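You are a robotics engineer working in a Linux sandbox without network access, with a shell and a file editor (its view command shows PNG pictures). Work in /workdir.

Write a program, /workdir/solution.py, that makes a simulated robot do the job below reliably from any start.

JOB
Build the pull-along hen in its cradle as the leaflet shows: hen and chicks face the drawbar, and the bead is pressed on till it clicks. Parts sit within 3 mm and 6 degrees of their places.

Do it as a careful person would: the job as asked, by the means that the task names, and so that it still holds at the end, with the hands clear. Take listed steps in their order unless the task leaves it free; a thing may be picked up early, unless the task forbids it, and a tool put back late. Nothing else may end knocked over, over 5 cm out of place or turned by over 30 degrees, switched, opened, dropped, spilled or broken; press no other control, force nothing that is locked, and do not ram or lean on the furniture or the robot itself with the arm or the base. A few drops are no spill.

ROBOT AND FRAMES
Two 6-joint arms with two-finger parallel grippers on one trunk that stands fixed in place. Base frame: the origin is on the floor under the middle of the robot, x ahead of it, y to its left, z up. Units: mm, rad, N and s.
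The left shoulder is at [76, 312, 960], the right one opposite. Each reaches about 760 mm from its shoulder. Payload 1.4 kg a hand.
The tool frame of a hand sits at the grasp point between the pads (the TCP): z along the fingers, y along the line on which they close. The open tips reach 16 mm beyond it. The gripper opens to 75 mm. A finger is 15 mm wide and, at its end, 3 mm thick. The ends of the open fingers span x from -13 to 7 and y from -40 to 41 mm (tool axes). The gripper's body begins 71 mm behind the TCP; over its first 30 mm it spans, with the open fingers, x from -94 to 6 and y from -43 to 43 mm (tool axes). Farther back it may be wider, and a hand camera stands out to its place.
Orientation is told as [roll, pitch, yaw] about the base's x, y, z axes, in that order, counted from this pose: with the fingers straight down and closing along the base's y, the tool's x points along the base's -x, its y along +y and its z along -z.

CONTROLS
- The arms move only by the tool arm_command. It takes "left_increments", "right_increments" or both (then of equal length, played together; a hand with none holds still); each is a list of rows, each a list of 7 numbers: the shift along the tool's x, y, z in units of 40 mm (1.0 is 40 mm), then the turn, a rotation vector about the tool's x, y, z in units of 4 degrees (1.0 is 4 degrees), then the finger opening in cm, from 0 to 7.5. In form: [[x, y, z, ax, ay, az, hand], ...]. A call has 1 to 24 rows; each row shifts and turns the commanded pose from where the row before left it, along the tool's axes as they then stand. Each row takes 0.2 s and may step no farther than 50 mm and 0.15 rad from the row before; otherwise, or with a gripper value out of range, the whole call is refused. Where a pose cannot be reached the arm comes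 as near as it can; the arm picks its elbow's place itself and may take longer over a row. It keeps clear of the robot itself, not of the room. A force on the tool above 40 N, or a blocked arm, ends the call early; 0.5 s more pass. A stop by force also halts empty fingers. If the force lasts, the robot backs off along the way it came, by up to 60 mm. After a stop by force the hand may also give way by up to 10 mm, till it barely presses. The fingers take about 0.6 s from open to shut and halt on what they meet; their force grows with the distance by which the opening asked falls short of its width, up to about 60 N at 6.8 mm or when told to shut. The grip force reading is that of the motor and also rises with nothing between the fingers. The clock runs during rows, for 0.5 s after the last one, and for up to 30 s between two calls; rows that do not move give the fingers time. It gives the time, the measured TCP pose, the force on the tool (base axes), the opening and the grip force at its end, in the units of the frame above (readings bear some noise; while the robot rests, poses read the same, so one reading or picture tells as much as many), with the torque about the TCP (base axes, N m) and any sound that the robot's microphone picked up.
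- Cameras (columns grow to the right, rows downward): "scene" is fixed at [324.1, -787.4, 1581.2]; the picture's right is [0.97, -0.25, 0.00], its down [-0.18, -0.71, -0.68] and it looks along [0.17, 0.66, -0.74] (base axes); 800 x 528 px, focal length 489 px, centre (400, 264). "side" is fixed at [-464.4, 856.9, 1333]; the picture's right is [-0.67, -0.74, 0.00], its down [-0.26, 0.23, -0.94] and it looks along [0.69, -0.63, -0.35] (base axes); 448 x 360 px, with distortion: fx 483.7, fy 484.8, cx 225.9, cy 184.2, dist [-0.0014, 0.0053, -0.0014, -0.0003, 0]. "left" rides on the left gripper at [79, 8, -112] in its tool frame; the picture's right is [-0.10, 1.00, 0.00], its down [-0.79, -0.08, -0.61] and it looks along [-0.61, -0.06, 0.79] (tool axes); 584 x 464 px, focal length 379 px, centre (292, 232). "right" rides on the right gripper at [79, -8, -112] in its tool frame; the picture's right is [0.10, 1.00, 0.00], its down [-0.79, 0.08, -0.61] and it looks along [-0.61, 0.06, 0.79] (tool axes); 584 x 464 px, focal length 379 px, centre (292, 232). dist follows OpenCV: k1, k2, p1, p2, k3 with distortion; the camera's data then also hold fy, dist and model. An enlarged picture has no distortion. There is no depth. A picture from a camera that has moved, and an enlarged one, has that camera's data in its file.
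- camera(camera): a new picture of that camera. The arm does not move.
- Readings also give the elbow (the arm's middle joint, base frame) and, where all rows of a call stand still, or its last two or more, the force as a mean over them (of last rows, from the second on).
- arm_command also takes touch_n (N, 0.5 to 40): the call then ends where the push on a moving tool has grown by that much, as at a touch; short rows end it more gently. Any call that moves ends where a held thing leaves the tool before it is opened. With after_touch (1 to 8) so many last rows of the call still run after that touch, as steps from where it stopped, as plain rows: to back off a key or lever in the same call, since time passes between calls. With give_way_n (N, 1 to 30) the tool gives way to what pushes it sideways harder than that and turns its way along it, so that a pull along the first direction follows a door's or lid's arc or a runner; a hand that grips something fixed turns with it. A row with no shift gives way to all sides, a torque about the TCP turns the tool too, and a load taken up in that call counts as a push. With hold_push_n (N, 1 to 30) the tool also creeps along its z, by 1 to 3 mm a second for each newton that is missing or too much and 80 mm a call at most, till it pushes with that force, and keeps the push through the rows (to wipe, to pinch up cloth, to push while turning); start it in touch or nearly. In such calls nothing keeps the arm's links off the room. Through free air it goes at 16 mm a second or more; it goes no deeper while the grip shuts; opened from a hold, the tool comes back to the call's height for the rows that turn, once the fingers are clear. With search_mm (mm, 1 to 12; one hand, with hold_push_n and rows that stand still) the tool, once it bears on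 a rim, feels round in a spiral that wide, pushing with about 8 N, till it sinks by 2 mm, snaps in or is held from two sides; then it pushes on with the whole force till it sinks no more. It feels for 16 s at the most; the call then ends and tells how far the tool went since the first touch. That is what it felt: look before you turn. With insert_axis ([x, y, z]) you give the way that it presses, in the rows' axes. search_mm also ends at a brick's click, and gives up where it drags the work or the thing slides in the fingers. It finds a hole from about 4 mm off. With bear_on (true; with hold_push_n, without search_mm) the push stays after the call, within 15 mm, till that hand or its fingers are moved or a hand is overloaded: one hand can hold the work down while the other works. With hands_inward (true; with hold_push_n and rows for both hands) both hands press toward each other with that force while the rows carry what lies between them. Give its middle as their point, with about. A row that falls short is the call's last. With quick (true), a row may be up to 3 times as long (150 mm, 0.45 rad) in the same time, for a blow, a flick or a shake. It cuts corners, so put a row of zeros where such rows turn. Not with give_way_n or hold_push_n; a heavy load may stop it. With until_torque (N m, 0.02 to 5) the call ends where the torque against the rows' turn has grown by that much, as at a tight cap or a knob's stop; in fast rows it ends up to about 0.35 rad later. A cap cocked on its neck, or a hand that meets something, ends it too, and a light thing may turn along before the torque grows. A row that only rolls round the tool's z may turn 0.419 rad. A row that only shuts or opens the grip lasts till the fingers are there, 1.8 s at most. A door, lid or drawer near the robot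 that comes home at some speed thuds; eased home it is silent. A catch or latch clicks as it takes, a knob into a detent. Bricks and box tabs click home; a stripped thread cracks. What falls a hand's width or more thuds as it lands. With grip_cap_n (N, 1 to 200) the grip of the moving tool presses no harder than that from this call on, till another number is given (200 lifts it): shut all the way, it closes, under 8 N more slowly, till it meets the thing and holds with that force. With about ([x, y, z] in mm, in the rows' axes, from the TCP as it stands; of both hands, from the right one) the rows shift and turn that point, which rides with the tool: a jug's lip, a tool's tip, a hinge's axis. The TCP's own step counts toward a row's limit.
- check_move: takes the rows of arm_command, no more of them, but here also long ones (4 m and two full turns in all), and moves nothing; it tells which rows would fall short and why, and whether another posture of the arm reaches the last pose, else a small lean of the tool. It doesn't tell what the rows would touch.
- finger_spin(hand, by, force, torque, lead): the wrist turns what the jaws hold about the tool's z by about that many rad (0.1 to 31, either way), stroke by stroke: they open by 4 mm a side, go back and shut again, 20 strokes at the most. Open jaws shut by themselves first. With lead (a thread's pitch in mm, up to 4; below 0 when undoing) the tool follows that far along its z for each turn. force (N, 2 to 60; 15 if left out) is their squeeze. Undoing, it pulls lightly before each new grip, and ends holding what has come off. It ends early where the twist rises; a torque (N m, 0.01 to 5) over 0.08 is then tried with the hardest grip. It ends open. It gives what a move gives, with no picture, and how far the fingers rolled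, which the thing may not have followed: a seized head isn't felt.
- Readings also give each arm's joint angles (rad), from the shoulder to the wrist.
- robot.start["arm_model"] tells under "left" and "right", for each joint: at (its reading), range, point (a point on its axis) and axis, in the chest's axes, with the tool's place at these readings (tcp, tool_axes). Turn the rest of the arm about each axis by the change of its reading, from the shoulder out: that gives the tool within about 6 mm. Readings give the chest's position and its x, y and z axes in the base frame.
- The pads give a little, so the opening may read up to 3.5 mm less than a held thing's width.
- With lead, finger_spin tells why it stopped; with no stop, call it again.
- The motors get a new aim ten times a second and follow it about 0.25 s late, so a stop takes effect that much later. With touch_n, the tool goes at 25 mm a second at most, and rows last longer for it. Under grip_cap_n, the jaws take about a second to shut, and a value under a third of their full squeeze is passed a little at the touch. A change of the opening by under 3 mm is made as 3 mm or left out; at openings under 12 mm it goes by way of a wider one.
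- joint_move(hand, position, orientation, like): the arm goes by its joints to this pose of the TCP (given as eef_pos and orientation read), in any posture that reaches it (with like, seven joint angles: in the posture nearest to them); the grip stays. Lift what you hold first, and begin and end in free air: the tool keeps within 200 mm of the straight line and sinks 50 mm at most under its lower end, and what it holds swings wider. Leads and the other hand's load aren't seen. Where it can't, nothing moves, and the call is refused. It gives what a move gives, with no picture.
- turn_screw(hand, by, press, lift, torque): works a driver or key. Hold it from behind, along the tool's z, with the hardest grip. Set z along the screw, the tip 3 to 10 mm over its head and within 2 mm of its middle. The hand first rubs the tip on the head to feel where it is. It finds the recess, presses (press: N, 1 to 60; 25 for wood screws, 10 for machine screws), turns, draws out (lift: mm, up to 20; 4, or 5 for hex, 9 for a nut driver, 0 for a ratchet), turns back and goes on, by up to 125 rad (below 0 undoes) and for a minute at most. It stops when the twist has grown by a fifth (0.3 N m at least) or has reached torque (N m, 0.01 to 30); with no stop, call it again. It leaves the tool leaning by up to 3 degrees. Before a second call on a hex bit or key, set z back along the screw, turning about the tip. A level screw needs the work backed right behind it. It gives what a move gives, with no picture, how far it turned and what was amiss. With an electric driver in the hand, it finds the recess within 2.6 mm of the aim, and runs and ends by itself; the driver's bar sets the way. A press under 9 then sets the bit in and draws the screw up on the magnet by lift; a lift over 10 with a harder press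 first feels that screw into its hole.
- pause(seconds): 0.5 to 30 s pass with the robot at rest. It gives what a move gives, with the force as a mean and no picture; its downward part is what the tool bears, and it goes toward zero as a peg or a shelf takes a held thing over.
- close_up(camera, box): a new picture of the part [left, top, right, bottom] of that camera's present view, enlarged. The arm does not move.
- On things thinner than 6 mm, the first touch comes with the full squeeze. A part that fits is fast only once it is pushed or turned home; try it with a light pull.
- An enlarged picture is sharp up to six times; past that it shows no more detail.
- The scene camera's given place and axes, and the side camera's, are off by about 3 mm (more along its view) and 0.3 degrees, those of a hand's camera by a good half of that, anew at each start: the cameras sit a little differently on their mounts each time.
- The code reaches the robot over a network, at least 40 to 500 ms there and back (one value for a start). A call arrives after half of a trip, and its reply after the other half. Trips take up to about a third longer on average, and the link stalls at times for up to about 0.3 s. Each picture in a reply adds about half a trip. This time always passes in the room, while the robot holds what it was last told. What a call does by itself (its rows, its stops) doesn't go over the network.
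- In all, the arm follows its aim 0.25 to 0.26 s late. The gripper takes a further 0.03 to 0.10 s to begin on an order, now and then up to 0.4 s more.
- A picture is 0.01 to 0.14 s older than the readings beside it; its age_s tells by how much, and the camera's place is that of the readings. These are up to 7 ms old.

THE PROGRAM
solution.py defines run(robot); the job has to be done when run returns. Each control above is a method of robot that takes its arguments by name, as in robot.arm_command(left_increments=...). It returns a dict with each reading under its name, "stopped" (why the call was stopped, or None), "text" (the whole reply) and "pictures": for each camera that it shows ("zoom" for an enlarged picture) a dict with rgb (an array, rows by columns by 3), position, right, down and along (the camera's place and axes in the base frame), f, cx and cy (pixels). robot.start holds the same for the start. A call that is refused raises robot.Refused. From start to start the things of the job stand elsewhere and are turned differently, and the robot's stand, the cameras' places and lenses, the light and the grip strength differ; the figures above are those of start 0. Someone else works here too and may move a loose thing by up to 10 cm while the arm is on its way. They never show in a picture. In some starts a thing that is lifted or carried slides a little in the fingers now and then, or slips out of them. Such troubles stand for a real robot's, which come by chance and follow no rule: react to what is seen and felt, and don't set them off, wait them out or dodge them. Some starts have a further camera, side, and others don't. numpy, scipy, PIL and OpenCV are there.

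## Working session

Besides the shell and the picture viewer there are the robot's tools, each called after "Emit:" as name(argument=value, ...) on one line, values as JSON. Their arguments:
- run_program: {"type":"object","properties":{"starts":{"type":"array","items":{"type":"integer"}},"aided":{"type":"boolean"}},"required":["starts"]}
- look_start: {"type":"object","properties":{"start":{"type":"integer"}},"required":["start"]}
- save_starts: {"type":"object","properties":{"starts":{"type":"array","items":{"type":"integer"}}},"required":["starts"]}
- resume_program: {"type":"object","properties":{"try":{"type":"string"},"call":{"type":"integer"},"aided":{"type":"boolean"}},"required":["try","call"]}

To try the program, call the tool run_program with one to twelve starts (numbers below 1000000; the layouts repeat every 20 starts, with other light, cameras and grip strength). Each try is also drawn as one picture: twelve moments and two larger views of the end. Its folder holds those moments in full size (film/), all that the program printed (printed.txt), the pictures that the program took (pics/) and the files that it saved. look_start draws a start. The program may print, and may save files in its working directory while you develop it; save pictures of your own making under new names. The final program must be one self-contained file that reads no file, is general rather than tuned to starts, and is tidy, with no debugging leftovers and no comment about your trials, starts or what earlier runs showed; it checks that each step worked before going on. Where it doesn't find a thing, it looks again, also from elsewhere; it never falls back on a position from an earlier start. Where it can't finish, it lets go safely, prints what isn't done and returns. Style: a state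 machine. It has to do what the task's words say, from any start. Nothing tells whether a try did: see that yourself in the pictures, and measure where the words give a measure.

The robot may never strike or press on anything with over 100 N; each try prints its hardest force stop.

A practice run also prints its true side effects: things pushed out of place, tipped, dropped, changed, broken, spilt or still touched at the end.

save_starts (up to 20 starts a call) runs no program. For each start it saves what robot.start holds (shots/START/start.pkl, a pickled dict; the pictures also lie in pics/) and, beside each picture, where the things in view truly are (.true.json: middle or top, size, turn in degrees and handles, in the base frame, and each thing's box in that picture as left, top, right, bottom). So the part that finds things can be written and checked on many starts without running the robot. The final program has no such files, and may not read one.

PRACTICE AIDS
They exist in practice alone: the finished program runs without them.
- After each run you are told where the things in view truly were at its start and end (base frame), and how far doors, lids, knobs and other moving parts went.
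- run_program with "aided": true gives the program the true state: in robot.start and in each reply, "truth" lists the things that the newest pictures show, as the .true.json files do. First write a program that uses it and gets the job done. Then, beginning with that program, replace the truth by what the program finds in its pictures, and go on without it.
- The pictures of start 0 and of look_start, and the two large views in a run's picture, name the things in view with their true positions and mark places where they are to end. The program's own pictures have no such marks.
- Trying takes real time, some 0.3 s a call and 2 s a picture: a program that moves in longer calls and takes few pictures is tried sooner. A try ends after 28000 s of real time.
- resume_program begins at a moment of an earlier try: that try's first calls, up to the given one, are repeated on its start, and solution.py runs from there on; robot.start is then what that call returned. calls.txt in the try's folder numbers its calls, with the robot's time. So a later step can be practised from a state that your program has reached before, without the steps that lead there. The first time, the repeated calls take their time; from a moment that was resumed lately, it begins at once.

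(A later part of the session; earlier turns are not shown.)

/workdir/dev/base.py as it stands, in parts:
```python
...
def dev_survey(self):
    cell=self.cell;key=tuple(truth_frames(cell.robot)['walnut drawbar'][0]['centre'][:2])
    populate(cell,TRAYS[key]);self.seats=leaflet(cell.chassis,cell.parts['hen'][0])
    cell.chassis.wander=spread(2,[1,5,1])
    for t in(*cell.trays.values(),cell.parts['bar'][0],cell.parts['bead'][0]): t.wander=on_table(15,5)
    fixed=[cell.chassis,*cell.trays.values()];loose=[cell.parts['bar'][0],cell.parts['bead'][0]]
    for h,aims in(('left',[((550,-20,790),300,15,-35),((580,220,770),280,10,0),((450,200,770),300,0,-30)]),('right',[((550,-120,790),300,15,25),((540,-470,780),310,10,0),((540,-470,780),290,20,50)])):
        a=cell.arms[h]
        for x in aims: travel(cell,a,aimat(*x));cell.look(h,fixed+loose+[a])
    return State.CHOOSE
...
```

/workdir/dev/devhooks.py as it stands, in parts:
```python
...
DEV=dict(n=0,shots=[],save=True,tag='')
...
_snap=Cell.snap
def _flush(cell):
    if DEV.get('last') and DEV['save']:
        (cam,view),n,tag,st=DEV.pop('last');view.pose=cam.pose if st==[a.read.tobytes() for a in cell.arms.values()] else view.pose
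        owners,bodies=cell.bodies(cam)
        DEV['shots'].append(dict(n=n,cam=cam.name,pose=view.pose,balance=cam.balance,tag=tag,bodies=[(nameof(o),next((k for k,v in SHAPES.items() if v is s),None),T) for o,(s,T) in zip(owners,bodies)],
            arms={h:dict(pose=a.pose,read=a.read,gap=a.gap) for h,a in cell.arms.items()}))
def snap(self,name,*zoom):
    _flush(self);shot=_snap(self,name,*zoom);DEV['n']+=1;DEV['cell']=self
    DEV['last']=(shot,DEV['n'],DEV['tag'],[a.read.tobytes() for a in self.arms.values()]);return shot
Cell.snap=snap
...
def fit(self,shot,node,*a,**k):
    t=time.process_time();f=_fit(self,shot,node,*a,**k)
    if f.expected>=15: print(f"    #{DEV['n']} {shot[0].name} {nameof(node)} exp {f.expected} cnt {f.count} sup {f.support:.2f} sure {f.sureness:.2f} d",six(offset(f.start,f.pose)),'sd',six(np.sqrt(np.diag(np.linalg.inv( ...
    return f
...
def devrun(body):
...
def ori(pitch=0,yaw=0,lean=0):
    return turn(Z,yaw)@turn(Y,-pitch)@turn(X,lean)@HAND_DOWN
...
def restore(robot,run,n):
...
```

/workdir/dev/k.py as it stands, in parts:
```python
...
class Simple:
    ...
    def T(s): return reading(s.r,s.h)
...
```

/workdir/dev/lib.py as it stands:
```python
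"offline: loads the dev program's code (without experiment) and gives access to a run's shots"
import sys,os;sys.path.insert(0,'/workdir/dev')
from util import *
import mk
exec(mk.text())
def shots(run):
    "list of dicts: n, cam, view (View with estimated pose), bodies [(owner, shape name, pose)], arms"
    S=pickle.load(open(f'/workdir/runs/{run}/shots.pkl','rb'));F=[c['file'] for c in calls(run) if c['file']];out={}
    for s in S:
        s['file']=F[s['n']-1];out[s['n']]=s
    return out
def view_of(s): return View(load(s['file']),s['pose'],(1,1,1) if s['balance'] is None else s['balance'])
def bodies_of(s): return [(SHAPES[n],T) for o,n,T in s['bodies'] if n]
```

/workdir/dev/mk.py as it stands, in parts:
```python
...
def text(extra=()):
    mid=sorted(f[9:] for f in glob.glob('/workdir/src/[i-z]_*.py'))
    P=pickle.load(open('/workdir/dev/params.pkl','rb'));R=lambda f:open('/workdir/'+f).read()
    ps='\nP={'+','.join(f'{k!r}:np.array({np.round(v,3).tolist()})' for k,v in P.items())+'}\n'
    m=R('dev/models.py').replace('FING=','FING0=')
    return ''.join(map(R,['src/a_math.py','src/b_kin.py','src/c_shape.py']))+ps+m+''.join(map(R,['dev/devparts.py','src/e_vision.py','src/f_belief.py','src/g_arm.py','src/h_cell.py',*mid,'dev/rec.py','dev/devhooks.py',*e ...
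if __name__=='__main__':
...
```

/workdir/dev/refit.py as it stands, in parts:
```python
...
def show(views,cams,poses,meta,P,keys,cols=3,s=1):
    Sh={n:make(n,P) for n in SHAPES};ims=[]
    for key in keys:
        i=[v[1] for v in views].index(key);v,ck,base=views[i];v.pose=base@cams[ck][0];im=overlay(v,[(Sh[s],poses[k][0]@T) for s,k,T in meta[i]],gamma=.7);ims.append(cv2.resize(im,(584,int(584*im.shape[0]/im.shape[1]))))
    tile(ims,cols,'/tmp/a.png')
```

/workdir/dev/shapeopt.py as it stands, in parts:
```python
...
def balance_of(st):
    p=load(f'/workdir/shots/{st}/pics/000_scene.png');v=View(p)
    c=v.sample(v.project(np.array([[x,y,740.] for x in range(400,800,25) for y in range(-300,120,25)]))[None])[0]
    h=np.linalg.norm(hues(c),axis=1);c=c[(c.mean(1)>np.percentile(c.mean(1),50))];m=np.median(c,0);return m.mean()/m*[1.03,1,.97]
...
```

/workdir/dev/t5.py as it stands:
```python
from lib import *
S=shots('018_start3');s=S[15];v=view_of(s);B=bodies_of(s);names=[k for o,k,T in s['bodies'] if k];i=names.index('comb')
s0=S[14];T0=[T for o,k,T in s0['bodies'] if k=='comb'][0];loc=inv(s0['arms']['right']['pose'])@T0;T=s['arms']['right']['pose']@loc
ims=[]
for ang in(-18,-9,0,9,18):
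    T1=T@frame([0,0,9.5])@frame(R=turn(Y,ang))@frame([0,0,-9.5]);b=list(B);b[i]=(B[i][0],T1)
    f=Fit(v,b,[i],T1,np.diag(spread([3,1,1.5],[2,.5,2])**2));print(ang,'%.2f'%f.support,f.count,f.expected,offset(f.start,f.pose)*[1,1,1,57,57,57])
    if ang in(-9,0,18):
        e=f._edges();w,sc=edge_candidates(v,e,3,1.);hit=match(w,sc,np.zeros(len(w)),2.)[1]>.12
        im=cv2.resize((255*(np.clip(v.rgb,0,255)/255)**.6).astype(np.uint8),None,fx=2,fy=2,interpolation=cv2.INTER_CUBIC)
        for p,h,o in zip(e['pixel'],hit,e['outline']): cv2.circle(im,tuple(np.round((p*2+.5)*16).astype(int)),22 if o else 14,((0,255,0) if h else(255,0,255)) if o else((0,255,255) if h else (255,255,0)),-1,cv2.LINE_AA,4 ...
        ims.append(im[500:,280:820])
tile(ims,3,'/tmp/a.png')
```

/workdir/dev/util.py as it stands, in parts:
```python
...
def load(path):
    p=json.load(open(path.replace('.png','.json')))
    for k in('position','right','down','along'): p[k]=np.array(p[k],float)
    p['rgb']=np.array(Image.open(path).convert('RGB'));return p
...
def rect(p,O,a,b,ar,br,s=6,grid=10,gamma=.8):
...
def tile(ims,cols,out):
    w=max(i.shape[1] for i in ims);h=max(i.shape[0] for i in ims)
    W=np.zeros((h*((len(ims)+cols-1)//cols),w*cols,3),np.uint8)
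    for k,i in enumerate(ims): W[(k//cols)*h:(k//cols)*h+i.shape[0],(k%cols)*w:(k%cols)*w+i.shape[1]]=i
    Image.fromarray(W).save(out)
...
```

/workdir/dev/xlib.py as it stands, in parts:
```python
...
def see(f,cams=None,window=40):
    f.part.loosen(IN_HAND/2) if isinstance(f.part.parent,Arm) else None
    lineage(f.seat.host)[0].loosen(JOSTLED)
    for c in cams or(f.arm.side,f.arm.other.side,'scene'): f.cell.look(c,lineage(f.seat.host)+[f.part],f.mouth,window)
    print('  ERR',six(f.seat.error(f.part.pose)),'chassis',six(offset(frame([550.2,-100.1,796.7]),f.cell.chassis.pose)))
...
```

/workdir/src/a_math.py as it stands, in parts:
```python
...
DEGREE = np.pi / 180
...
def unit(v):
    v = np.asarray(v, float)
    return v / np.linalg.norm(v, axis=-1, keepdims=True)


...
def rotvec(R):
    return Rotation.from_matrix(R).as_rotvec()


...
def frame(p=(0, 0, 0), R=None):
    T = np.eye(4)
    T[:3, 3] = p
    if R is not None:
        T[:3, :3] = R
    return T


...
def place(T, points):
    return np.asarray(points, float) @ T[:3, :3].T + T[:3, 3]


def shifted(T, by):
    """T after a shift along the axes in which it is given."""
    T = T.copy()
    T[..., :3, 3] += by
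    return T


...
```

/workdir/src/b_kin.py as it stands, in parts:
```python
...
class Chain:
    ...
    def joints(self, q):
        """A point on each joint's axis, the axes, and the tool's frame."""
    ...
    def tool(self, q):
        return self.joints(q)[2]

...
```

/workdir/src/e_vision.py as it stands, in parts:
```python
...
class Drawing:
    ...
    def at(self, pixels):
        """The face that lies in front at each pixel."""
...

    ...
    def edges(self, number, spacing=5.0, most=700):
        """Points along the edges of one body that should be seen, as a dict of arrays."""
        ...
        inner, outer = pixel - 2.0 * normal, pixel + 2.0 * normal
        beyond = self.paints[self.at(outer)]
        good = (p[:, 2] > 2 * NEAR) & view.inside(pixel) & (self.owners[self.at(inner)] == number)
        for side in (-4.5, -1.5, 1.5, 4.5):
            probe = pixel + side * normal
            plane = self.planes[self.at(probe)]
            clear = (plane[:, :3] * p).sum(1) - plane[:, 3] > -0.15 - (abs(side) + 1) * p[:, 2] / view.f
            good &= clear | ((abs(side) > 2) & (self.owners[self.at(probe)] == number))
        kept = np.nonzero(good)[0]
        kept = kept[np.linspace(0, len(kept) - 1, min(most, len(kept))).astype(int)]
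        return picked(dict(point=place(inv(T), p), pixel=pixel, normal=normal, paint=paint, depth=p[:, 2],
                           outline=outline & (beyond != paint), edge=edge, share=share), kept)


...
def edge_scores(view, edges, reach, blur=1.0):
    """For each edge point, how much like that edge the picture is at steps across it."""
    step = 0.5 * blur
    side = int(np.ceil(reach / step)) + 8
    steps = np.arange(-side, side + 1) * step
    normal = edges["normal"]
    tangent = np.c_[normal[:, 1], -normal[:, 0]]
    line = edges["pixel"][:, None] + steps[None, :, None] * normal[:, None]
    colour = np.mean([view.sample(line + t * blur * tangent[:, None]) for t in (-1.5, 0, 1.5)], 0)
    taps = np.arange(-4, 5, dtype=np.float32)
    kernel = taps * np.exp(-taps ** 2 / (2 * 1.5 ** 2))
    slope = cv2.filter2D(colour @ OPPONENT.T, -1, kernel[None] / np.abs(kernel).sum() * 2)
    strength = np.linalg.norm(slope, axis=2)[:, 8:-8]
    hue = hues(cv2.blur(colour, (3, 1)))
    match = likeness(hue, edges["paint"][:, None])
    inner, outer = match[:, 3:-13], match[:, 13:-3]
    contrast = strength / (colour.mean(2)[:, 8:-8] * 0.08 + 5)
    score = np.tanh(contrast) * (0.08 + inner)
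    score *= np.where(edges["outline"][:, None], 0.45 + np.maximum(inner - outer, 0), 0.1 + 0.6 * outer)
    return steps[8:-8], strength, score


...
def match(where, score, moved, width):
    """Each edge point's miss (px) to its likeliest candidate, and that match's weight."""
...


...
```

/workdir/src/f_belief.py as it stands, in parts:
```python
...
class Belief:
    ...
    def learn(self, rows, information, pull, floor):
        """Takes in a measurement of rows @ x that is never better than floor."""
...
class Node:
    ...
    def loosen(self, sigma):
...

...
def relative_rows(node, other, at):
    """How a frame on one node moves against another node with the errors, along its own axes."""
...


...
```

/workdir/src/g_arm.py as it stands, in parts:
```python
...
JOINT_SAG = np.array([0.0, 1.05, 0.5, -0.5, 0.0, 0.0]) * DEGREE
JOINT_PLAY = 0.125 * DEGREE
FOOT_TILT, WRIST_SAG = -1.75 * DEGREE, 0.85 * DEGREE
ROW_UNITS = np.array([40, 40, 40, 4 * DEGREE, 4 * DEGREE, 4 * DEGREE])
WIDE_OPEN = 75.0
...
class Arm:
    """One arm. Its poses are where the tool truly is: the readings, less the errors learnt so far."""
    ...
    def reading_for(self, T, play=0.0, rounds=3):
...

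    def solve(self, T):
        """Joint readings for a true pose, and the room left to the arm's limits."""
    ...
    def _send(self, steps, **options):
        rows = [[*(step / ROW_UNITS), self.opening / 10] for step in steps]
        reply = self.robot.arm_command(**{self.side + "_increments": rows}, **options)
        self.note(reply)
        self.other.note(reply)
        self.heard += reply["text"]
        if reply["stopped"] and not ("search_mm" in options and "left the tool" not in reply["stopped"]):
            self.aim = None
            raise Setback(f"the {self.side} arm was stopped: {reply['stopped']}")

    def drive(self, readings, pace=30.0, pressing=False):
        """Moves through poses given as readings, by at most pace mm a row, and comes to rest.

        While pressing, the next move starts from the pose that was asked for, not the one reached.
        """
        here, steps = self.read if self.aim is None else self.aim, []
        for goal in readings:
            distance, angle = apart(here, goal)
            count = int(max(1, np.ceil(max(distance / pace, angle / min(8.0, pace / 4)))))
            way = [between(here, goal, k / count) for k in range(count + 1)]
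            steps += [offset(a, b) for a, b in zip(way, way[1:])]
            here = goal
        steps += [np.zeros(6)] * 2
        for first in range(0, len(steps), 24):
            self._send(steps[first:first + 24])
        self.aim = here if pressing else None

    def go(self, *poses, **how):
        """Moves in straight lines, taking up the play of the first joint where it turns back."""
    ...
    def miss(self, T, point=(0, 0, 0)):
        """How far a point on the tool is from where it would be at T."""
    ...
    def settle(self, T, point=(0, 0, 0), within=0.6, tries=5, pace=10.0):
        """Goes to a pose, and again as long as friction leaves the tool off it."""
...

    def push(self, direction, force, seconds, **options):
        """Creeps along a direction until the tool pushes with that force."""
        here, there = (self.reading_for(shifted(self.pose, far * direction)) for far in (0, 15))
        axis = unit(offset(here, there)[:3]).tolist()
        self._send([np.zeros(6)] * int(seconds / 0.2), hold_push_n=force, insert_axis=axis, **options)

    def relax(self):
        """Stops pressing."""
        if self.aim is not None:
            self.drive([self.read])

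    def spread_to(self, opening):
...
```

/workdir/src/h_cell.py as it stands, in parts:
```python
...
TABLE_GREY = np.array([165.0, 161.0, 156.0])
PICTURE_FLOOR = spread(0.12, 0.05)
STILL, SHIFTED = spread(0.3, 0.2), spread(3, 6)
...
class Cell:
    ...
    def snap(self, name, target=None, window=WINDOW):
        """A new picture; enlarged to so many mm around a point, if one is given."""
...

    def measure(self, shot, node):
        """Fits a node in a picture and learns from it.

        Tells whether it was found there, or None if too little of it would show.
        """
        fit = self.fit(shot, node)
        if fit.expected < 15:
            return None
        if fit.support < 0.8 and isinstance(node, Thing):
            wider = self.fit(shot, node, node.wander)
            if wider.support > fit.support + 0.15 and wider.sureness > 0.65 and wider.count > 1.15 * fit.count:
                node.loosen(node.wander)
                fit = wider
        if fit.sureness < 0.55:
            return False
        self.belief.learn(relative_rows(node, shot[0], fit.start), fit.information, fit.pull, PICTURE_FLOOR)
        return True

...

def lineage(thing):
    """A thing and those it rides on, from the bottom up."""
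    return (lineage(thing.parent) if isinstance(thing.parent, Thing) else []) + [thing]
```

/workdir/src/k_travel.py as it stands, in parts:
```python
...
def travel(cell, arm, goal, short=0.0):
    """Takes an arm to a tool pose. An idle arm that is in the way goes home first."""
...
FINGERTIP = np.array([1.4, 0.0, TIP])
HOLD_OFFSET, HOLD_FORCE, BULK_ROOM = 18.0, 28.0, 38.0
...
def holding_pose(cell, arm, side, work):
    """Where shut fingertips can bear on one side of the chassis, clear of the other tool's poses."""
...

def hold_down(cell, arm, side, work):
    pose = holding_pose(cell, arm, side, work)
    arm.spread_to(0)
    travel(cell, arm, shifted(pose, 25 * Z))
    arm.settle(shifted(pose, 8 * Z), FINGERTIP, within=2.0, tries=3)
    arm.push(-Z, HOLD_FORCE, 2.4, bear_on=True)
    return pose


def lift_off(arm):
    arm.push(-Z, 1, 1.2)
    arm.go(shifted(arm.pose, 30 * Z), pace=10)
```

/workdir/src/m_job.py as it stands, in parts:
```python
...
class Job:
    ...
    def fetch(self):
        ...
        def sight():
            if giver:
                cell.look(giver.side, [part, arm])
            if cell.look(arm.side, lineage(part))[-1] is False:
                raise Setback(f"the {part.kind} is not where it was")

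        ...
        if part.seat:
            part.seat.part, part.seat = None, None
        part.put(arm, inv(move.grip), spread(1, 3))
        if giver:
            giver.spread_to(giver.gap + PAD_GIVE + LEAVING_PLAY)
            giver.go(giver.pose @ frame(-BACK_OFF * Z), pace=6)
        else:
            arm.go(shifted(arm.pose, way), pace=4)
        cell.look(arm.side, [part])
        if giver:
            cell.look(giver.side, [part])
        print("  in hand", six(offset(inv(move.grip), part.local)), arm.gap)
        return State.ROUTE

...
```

View /tmp/a.png

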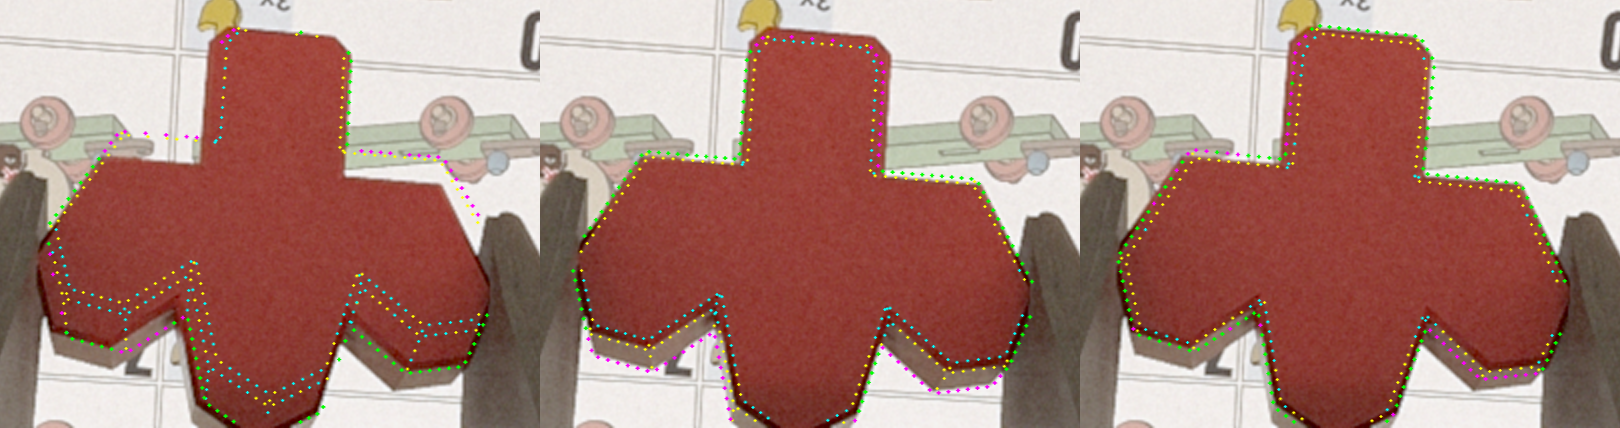

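```bash
cd /workdir && python3 - <<'E'
s=open('src/e_vision.py').read()
s=s.replace('''        kept = np.nonzero(good)[0]
''','''        # Faces seen at a grazing angle mirror their surroundings, so they need not show their paint.
        slant = [np.abs((self.planes[self.at(pixel + side * normal), :3] * unit(p)).sum(1)) for side in (-2.5, 2.5)]
        sheen = np.clip(3 * (0.5 - np.stack(slant, 1)), 0, 0.6) * np.c_[np.ones(len(p)), ~outline]
        kept = np.nonzero(good)[0]
''').replace("outline=outline & (beyond != paint), edge=edge, share=share), kept)","outline=outline & (beyond != paint), sheen=sheen, edge=edge, share=share), kept)")
s=s.replace('''    inner, outer = match[:, 3:-13], match[:, 13:-3]
''','''    inner, outer = np.maximum([match[:, 3:-13], match[:, 13:-3]], edges["sheen"].T[:, :, None])
''')
open('src/e_vision.py','w').write(s)
E
cd dev; python3 t5.py; python3 bench.py 2>&1 | grep -v -i -E 'Warn|return' | tail -16; python3 stiff.py 2>&1 | head -24
```

```text
-18 0.87 89 86 [-5.56  0.11  0.42  0.35 -0.11  0.48]
-9 0.65 74 86 [-1.91  0.73 -1.52 -0.11  0.08  0.58]
0 0.83 105 125 [ 0.21  0.05 -0.12  0.03  0.25 -0.03]
9 0.81 108 111 [-1.18  0.12  0.29  0.65  0.09  0.43]
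18 0.73 108 133 [ 3.71  0.57 -0.72  1.1  -0.02  0.98]
bar      n  30 sup p5/15/50 [0.69 0.89 0.98] sure [0.6  0.89 0.98] | err p50/90 [0.19 0.48] | absent p90/max sup [0.28 0.46] sure [0.28 0.46]
bead     n  17 sup p5/15/50 [0.85 0.89 0.96] sure [0.85 0.91 0.96] | err p50/90 [0.35 0.85] | absent p90/max sup [0.5  0.55] sure [0.   0.13]
blue     n  15 sup p5/15/50 [0.79 0.83 0.88] sure [0.82 0.85 0.9 ] | err p50/90 [0.47 0.79] | absent p90/max sup [0.21 0.22] sure [0. 0.]
chassis  n  67 sup p5/15/50 [0.67 0.74 0.96] sure [0.6  0.78 0.96] | err p50/90 [0.11 1.09] | absent p90/max sup [0.8 1. ] sure [0.82 1.  ]
chick    n   1 sup p5/15/50 [0.96 0.96 0.96] sure [0.96 0.96 0.96] | err p50/90 [0.12 0.12] | absent p90/max sup [0. 0.] sure [0. 0.]
hen      n   8 sup p5/15/50 [0.79 0.89 0.93] sure [0.79 0.89 0.93] | err p50/90 [0.12 0.48] | absent p90/max sup [0.28 0.33] sure [0.3  0.33]
orange   n   6 sup p5/15/50 [0.99 1.   1.  ] sure [0.99 1.   1.  ] | err p50/90 [0.16 0.31] | absent p90/max sup [0. 0.] sure [0. 0.]
pin      n  20 sup p5/15/50 [0.45 0.53 0.93] sure [0.36 0.53 0.93] | err p50/90 [0.21 0.52] | absent p90/max sup [0.37 0.38] sure [0.34 0.36]
teal     n   1 sup p5/15/50 [0.65 0.65 0.65] sure [0.65 0.65 0.65] | err p50/90 [0.9 0.9] | absent p90/max sup [nan nan] sure [nan nan]
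wheel    n  40 sup p5/15/50 [0.85 0.92 0.97] sure [0.87 0.92 0.97] | err p50/90 [0.13 1.15] | absent p90/max sup [0.26 0.76] sure [0.11 0.2 ]
wing     n   9 sup p5/15/50 [0.61 0.84 0.94] sure [0.61 0.84 0.94] | err p50/90 [0.44 1.47] | absent p90/max sup [0.55 0.6 ] sure [0.55 0.6 ]
time 36.01699090003967
011_start2 left 181 start offset [ 0.77  1.14 -1.78] 
 kp, offset deg, residual deg, raw deg, tau10, tau90
 [[-2428.65  1434.81 -3641.1  13832.23  -587.1    459.12]
 [    0.15     0.05    -0.35     0.03    -0.18     0.14]
 [    0.12     0.32     0.73     1.09     0.29     0.32]
 [    0.12     0.32     0.73     1.09     0.29     0.32]
 [   -0.45    -0.82    -1.25    -0.98    -0.18    -0.12]
 [    0.43     1.16     1.74     1.35     0.21     0.11]]
011_start2 right 348 start offset [0.21 0.51 1.13] 
 kp, offset deg, residual deg, raw deg, tau10, tau90
 [[ 786.64  747.86 2162.75  194.61   53.76   47.03]
 [   0.13   -0.6     0.28    0.5    -0.48    0.27]
 [   0.16    0.4     0.51    0.89    0.54    0.42]
 [   0.17    0.41    0.51    0.92    0.6     0.44]
 [  -0.59   -1.14   -1.4    -1.01   -0.3    -0.11]
 [   0.66    0.99    1.54    1.15    0.22    0.13]]
011_start0 left 385 start offset [-0.25 -2.87 -4.82] 
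 kp, offset deg, residual deg, raw deg, tau10, tau90
 [[ 2314.95   500.31  1196.23 -4023.2  -7015.18   142.9 ]
 [    0.41    -0.24     0.12    -0.23    -0.21     0.17]
 [    0.16     0.44     0.71     0.68     0.4      0.34]
 [    0.16     0.45     0.71     0.68     0.4      0.35]
 [   -0.73    -0.94    -1.39    -1.03    -0.37    -0.2 ]
 [    0.61     1.25     1.69     1.24     0.43     0.18]]
```

```bash
cd /workdir
python3 - <<'E'
s=open('src/g_arm.py').read()
a=s.index('    def push(self');b=s.index('    def relax(self')
s=s[:a]+'''    def press(self, T, force, point=(0, 0, 0), pace=4.0):
        """Aims beyond a pose by as much as the joints give when a point on the tool exerts a force."""
        read = self.reading_for(T, self.play)
        q = self.chain.solve(read)[0]
        points, axes, _ = self.chain.joints(q)
        torque = np.cross(axes, place(read, point) - points) @ force
        self.drive([self.chain.tool(q + torque / JOINT_STIFFNESS)], pace=pace, pressing=True)

'''+s[b:]
s=s.replace('''        if reply["stopped"] and not ("search_mm" in options and "left the tool" not in reply["stopped"]):''','''        if reply["stopped"]:''')
s=s.replace("JOINT_PLAY = 0.125 * DEGREE\n","JOINT_PLAY = 0.125 * DEGREE\nJOINT_STIFFNESS = np.array([800e3, 800e3, 800e3, 20e3, 10e3, 10e3])\n")
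s=s.replace("steps += [np.zeros(6)] * 2\n","steps += [np.zeros(6)]\n")
open('src/g_arm.py','w').write(s)
s=open('src/h_cell.py').read()
a=s.index('    def measure(self');b=s.index('def lineage(')
s=s[:a]+'''    def learn(self, shot, node):
        fit = self.fit(shot, node)
        if fit.expected >= FEWEST_EDGES and fit.sureness > SURE:
            self.belief.learn(relative_rows(node, shot[0], fit.start), fit.information, fit.pull, PICTURE_FLOOR)
        return fit

    def measure(self, shots, node):
        """Fits a node in pictures of the same moment, and learns from them.

        It counts as having moved only if that fits them clearly better.
        Tells whether it was found, or None if too little of it would show.
        """
        belief, base = self.belief, getattr(node, "base", None)
        before, outcomes = (belief.x, belief.P), []
        for first in [None, *range(len(shots))]:
            belief.x, belief.P, node.base = before[0].copy(), before[1].copy(), base
            if first is not None:
                node.loosen(node.wander)
            fits = [self.learn(shot, node) for shot in shots[first:] + shots[:first or 0]]
            fits = [fit for fit in fits if fit.expected >= FEWEST_EDGES]
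            merit = np.mean([min(fit.support, fit.sureness) for fit in fits] or [0])
            found = any(fit.sureness > SURE for fit in fits) if fits else None
            outcomes.append((merit - 0.17 * (first is not None), found, belief.x, belief.P, node.base))
            if first is None and (merit > 0.72 or not fits or not isinstance(node, Thing)):
                break
        if max(outcome[0] for outcome in outcomes) < 0.5:
            outcomes = outcomes[:1]
        _, found, belief.x, belief.P, node.base = max(outcomes, key=lambda outcome: outcome[0])
        return found

    def look(self, names, nodes, *zoom):
        shots = [self.snap(name, *zoom) for name in names]
        return [self.measure(shots, node) for node in nodes]


'''+s[b:]
s=s.replace("PICTURE_FLOOR = spread","FEWEST_EDGES, SURE = 15, 0.55\nPICTURE_FLOOR = spread")
open('src/h_cell.py','w').write(s)
s=open('src/k_travel.py').read()
s=s[:s.index('def hold_down(')]+'''def hold_down(cell, arm, side, work):
    pose = holding_pose(cell, arm, side, work)
    arm.spread_to(0)
    travel(cell, arm, shifted(pose, 25 * Z))
    arm.settle(shifted(pose, 6 * Z), FINGERTIP, within=1.5, tries=3)
    arm.go(pose, pace=3, pressing=True)
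    arm.press(pose, -HOLD_FORCE * Z, FINGERTIP)
    return pose


def lift_off(arm):
    arm.relax()
    arm.go(shifted(arm.pose, 25 * Z), pace=8)
'''
open('src/k_travel.py','w').write(s)
s=open('src/m_job.py').read()
s=s.replace("cell.look(giver.side, [part, arm])","cell.look([giver.side], [part, arm])").replace("cell.look(arm.side, lineage(part))","cell.look([arm.side], lineage(part))")
s=s.replace('''        cell.look(arm.side, [part])
        if giver:
            cell.look(giver.side, [part])''','''        cell.look([arm.side] + [giver.side] * bool(giver), [part])''')
open('src/m_job.py','w').write(s)
s=open('dev/base.py').read().replace("cell.look(h,fixed+loose+[a])","cell.look([h],[a]+fixed+loose)");open('dev/base.py','w').write(s)
s=open('dev/xlib.py').read().replace("for c in cams or(f.arm.side,f.arm.other.side,'scene'): f.cell.look(c,lineage","f.cell.look(cams or(f.arm.side,f.arm.other.side),lineage");open('dev/xlib.py','w').write(s)
s=open('dev/devhooks.py').read()
s=s.replace('''    if DEV.get('last') and DEV['save']:
        (cam,view),n,tag,st=DEV.pop('last');''','''    for (cam,view),n,tag,st in DEV.pop('last',[]):
        ''').replace("_flush(self);shot=_snap(self,name,*zoom);DEV['n']+=1;DEV['cell']=self\n    DEV['last']=(shot,DEV['n'],DEV['tag'],[a.read.tobytes() for a in self.arms.values()]);return shot",
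"shot=_snap(self,name,*zoom);DEV['n']+=1;DEV['cell']=self;shot[1].n=DEV['n']\n    DEV.setdefault('last',[]).append((shot,DEV['n'],DEV['tag'],[a.read.tobytes() for a in self.arms.values()]));return shot").replace("#{DEV['n']} {shot[0].name}","#{getattr(shot[1],'n',0)} {shot[0].name}")
open('dev/devhooks.py','w').write(s)
E
cat > dev/exp9.py <<'E'
def state(a,label,target):
    r=a.robot.log[-1][2];W=np.r_[r[a.side+'_ft_force'],r[a.side+'_moment']];p,ax,T=a.chain.joints(a.q);J=np.vstack([np.cross(ax,T[:3,3]-p).T/1000,ax.T])
    dq=np.degrees(a.chain.solve(a.aim)[0]-a.q) if a.aim is not None else 0
    print('  ',label,'miss',a.miss(target,FINGERTIP),'rot',np.degrees(rotvec(a.pose[:3,:3]@target[:3,:3].T)),'F',W[:3],'dq',dq,'tau',J.T@W)
def body(robot):
    job=restore(robot,'017_start3',128);cell=job.cell
    for h in('left','right'): cell.arms[h].spread_to(75);cell.look([h],[cell.arms[h]])
    a=cell.arms['right'];a.spread_to(0)
    for y,R in((-125,ori(15,12)),(-125,ori(45,12)),(-125,ori(25,12,25)),(-75,ori(30,-50))):
        T=frame(place(cell.chassis.pose,[-15,y,0])-R@FINGERTIP,R);print('POSE',y,T[:3,2],a.solve(T)[1])
        travel(cell,a,shifted(T,25*Z));a.settle(shifted(T,5*Z),FINGERTIP,within=1,tries=3);a.go(T,pace=3,pressing=True);state(a,0,T)
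        try:
            for F in(7,14,21,27): a.press(T,-F*Z,FINGERTIP);state(a,F,T)
            b=a.other;b.go(shifted(b.pose,10*Z));state(a,'other moved',T);b.spread_to(70);b.spread_to(75);state(a,'other grip',T)
        except Setback as e: print(e)
        a.relax();state(a,'relax',T);a.go(shifted(T,25*Z),pace=8);state(a,'up',shifted(T,25*Z))
run=devrun(body)
E
dev/b exp9
```

```text
(no output)
```

Emit:
resume_program(try="017_start3", call=128, aided=true)

```text
start 3: the program ran to its end; ended at 260 s after 58 calls; force stops 0; side effects: none; picture: runs/019_start3/film.png
truly, at the start (base frame, mm): red wheel middle [578.0, 312.0, 773.0], turned -109.0 degrees; walnut linchpin middle [515.0, 360.0, 763.0], turned -109.0 degrees; red wheel middle [547.0, 224.0, 773.0], turned -109.0 degrees; walnut linchpin middle [499.0, 315.0, 763.0], turned -109.0 degrees; red wheel middle [644.0, 290.0, 773.0], turned -109.0 degrees; walnut linchpin middle [484.0, 270.0, 763.0], turned -109.0 degrees; red wheel middle [613.0, 201.0, 773.0], turned -109.0 degrees; walnut linchpin middle [468.0, 224.0, 763.0], turned -109.0 degrees; walnut drawbar middle [371.0, 292.0, 745.0], turned -59.0 degrees; wooden hen middle [683.0, -490.0, 816.0], turned -105.0 degrees; walnut wing middle [539.0, -449.0, 764.0], turned -105.0 degrees; walnut wing middle [520.0, -523.0, 764.0], turned -105.0 degrees; red comb middle [555.0, -385.0, 768.0], turned -105.0 degrees; teal tail feather middle [629.0, -399.0, 786.0], turned -105.0 degrees; orange tail feather middle [611.0, -469.0, 784.0], turned -105.0 degrees; blue tail feather middle [592.0, -541.0, 776.0], turned -105.0 degrees
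truly, at the end (base frame, mm): red wheel middle [578.0, 312.0, 773.0], turned -109.0 degrees; walnut linchpin middle [515.0, 360.0, 763.0], turned -109.0 degrees; red wheel middle [547.0, 224.0, 773.0], turned -109.0 degrees; walnut linchpin middle [499.0, 315.0, 763.0], turned -109.0 degrees; red wheel middle [644.0, 290.0, 773.0], turned -109.0 degrees; walnut linchpin middle [484.0, 270.0, 763.0], turned -109.0 degrees; red wheel middle [613.0, 201.0, 773.0], turned -109.0 degrees; walnut linchpin middle [468.0, 224.0, 763.0], turned -109.0 degrees; walnut drawbar middle [549.0, 74.0, 802.0], turned -88.0 degrees; wooden hen middle [551.0, -27.0, 850.0], turned -90.0 degrees; walnut wing middle [539.0, -449.0, 764.0], turned -105.0 degrees; walnut wing middle [520.0, -523.0, 764.0], turned -105.0 degrees; red comb middle [555.0, -385.0, 768.0], turned -105.0 degrees; teal tail feather middle [629.0, -399.0, 786.0], turned -105.0 degrees; orange tail feather middle [611.0, -469.0, 784.0], turned -105.0 degrees; blue tail feather middle [592.0, -541.0, 776.0], turned -105.0 degrees
```

```bash
cd /workdir && dev/l 019 220
```

```text
POSE -125 [0.2 0 -0.9] 60.5
 0 miss [0 0.5 2.1] rot [0 -0.1 0.1] F [-2.2 -0.9 1.6] dq [0 0.2 0 0 0 0.1] tau [-0.2 -0.3 0.3 0.5 0 0]
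 7 miss [-0.2 0.6 1.7] rot [-0.3 -0.1 0.1] F [2.2 -0.6 3.4] dq [-0.2 0.4 0 0.1 -0.2 0] tau [-0.4 -1.9 -1.5 -0.6 0.1 0]
 14 miss [-0.2 0.8 1.0] rot [-0.2 -0.1 0.2] F [-0.9 -0.2 6.2] dq [0 0.6 0.1 0.5 -0.1 0] tau [0 -2.7 -1.3 0.1 0 0]
 21 miss [-0.5 0.6 0.3] rot [-0.2 -0.1 0.2] F [2.6 0.7 10.7] dq [0 0.9 0 1.0 0 0] tau [0.1 -5.3 -3.6 -0.8 0 0]
 27 miss [-0.6 0 0] rot [-0.3 0 0.2] F [3.1 1.5 12.6] dq [-0.1 0.9 0.2 1.2 0 0] tau [0.4 -6.2 -4.2 -0.9 -0.1 0]
 other moved miss [-0.6 0 0] rot [-0.3 0 0.2] F [3.7 0.6 12.4] dq [-0.1 0.9 0.2 1.2 0 0] tau [0 -6.2 -4.3 -1.1 0 0]
 other grip miss [-0.6 0 0] rot [-0.3 0 0.2] F [2.7 -0.6 13.2] dq [-0.1 0.9 0.2 1.2 0 0] tau [-0.5 -6.4 -4.1 -0.7 0.1 0]
 relax miss [0.2 0.2 2.0] rot [-0.2 -0.2 0.2] F [1.3 0.4 1.1] dq 0 tau [0.1 -0.7 -0.7 -0.3 0 0]
 up miss [0.6 -0.2 -3.9] rot [-0.1 0.2 0.1] F [-0.7 0.5 -2.1] dq 0 tau [0.2 1.0 0.7 0.1 0 0]
POSE -125 [0.6 0.1 -0.7] 111.8
 0 miss [0.7 1.5 2.9] rot [0.3 -0.2 0.2] F [-2.7 0.5 4.7] dq [0.1 0.3 0 -0.1 0.3 0] tau [0.4 -1.6 -0.4 0 -0.1 0]
 7 miss [1.5 0.5 2.1] rot [0.3 -0.2 0.1] F [-1.9 0.3 6.2] dq [0.1 0.3 0.3 2.8 0.6 0] tau [0.2 -2.5 -1.2 -0.4 -0.1 0]
 14 miss [0 -0.1 1.2] rot [0.1 0 0] F [-1. 0.2 8.4] dq [0.1 0.6 0.3 5.5 0.7 0] tau [0.1 -3.6 -2.3 -0.9 -0.1 0]
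 21 miss [-2.3 -0.5 -0.4] rot [0 0.7 0.2] F [3. 0.6 10.4] dq [0.1 0.8 0.6 7.5 1.0 0.2] tau [0 -5.2 -4.5 -2.1 0 0]
 27 miss [-3.2 -1.7 -1.3] rot [-0.3 0.7 0] F [1.8 0.4 14.8] dq [0 1.0 0.5 10.1 0.9 0.3] tau [0 -7.0 -5.4 -2.4 -0.1 0]
 other moved miss [-3.3 -1.6 -1.3] rot [-0.3 0.7 0.1] F [1. -0.8 14.1] dq [0.1 1.0 0.5 10.1 0.9 0.3] tau [-0.4 -6.6 -4.9 -2.2 0 0]
 other grip miss [-3.3 -1.6 -1.3] rot [-0.3 0.7 0.1] F [2.3 0.6 14.2] dq [0.1 1.0 0.5 10.1 0.9 0.3] tau [0.1 -6.8 -5.4 -2.5 -0.1 0]
 relax miss [0.6 -0.6 3.7] rot [0 -0.2 0.2] F [2. -0.5 -0.3] dq 0 tau [-0.3 -0.2 -0.7 -0.4 0.1 0]
 up miss [-4.4 -0.7 -6.1] rot [-0.2 1.2 0.3] F [-0.4 -0.2 -2.] dq 0 tau [0 0.8 0.7 0.2 0 0]
POSE -125 [0.2 0.4 -0.8] 83.1
 0 miss [0 0.8 2.7] rot [0.2 -0.1 0] F [3.1 -3.8 6.] dq [0 0.3 -0.1 0 0.2 0] tau [-1.9 -3.1 -2.5 -0.8 0.2 -0.1]
 7 miss [-0.2 -1.2 1.5] rot [-0.4 0 0] F [-4.3 1. 7.] dq [0 0.4 0.3 0 2.7 -0.6] tau [0.7 -2.4 -0.3 0.8 -0.8 0.2]
 14 miss [-0.1 -3.6 0.6] rot [-1.2 -0.1 -0.3] F [-4.5 0.2 11.] dq [0 0.9 0 1.0 5.1 -1.3] tau [0.3 -4.3 -1.3 0.7 -1.0 0.2]
 21 miss [-0.3 -4.8 -0.2] rot [-2.0 -0.4 -0.5] F [-2.8 2.4 16.1] dq [-0.1 1.5 -0.5 2.1 7.4 -2.1] tau [1.2 -6.9 -3.2 0.1 -1.5 0.4]
 27 miss [-0.5 -5.5 -1.0] rot [-2.7 0 -0.6] F [-3.4 3.5 18.3] dq [-0.3 1.4 0 1.9 9.4 -2.8] tau [1.9 -7.8 -3.6 0.2 -2.0 0.4]
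 other moved miss [-0.6 -5.2 -1.0] rot [-2.6 0 -0.5] F [-3.6 3.5 18.7] dq [-0.2 1.4 0.1 1.9 9.5 -2.7] tau [1.9 -7.9 -3.6 0.2 -2.1 0.4]
 other grip miss [-0.6 -5.2 -1.0] rot [-2.6 0 -0.5] F [-3.5 4.2 18.6] dq [-0.2 1.4 0.1 1.9 9.5 -2.7] tau [2.2 -7.9 -3.6 0.2 -2.1 0.5]
 relax miss [0 -1.2 2.8] rot [-1.3 -0.9 -0.2] F [1.6 0 3.6] dq 0 tau [0 -1.8 -1.4 -0.4 -0.2 0]
 up miss [-2.4 -2.1 -5.2] rot [-1.4 0.6 -0.3] F [-0.3 0.4 -1.7] dq 0 tau [0.2 0.7 0.4 0 0 0]
POSE -75 [0.3 -0.3 -0.8] 63.6
 0 miss [0 -1.9 2.4] rot [-0.6 -0.1 -0.4] F [4.6 1.9 7.3] dq [0 0 0.3 -0.6 -0.7 -0.3] tau [0.3 -4.1 -3.4 -1.3 0.2 0.1]
 7 miss [-0.8 -0.2 1.5] rot [0 0 0.1] F [-4.3 -1.3 9.] dq [0 0.5 0 0.3 -1.9 0.1] tau [-0.1 -3.6 -1.0 0.7 0.3 -0.1]
 14 miss [-1.5 1.0 0.6] rot [0.3 0.1 0.1] F [1.7 1.2 12.9] dq [0 0.8 -0.1 1.0 -3.3 0.1] tau [0.3 -6.3 -4.0 -0.8 0.5 0]
 21 miss [-2.5 3.4 0] rot [0.9 0.8 0.3] F [-1.5 -2.9 14.8] dq [0 0.6 0.7 0.7 -4.4 0.2] tau [-1.1 -6.6 -3.2 0.1 1.0 -0.1]
 27 miss [-3.1 3.5 -0.5] rot [1.5 0.7 0.3] F [1.7 -1.7 19.3] dq [0.1 1.3 0 1.9 -5.4 0.3] tau [-1.0 -9.2 -5.5 -0.8 1.1 0]
 SAID left hand out of reach, approached as far as the arm can: row 1 (row 1: joint 4 at its end (1 is at the shoulder); short by 4.0 mm and 0 rad)
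 other moved miss [-3.0 3.5 -0.5] rot [1.5 0.7 0.3] F [1.3 -0.4 19.4] dq [0.1 1.2 0 1.8 -5.4 0.3] tau [-0.3 -9.2 -5.5 -0.7 0.9 0]
 other grip miss [-3.1 3.5 -0.5] rot [1.5 0.7 0.3] F [1.6 -0.7 19.8] dq [0.1 1.3 0 1.9 -5.4 0.3] tau [-0.5 -9.4 -5.6 -0.8 1.0 0]
 relax miss [-0.7 0.2 2.1] rot [0.9 -0.1 0] F [2.5 1.5 6.8] dq 0 tau [0.4 -3.5 -2.6 -0.8 0.1 0.1]
 up miss [-3.4 1.2 -7.2] rot [0.4 1. 0.1] F [0.3 -0.2 -1.8] dq 0 tau [-0.1 0.7 0.3 0 0 0]
```

```bash
cd /workdir/dev && cat > t6.py <<'E'
from util import *
ims=[]
for st in range(0,20,2):
    p=load(f'/workdir/shots/{st}/pics/000_scene.png')
    im=rect(p,[0,0,740],np.array([0,-1.,0]),np.array([1.,0,0]),(-650,800),(280,1050),s=.27,grid=200)
    cv2.putText(im,str(st),(180,200),0,.5,(255,0,0),1);ims.append(im)
tile(ims,4,'/tmp/a.png')
E
python3 t6.py
```

```text
(no output)
```

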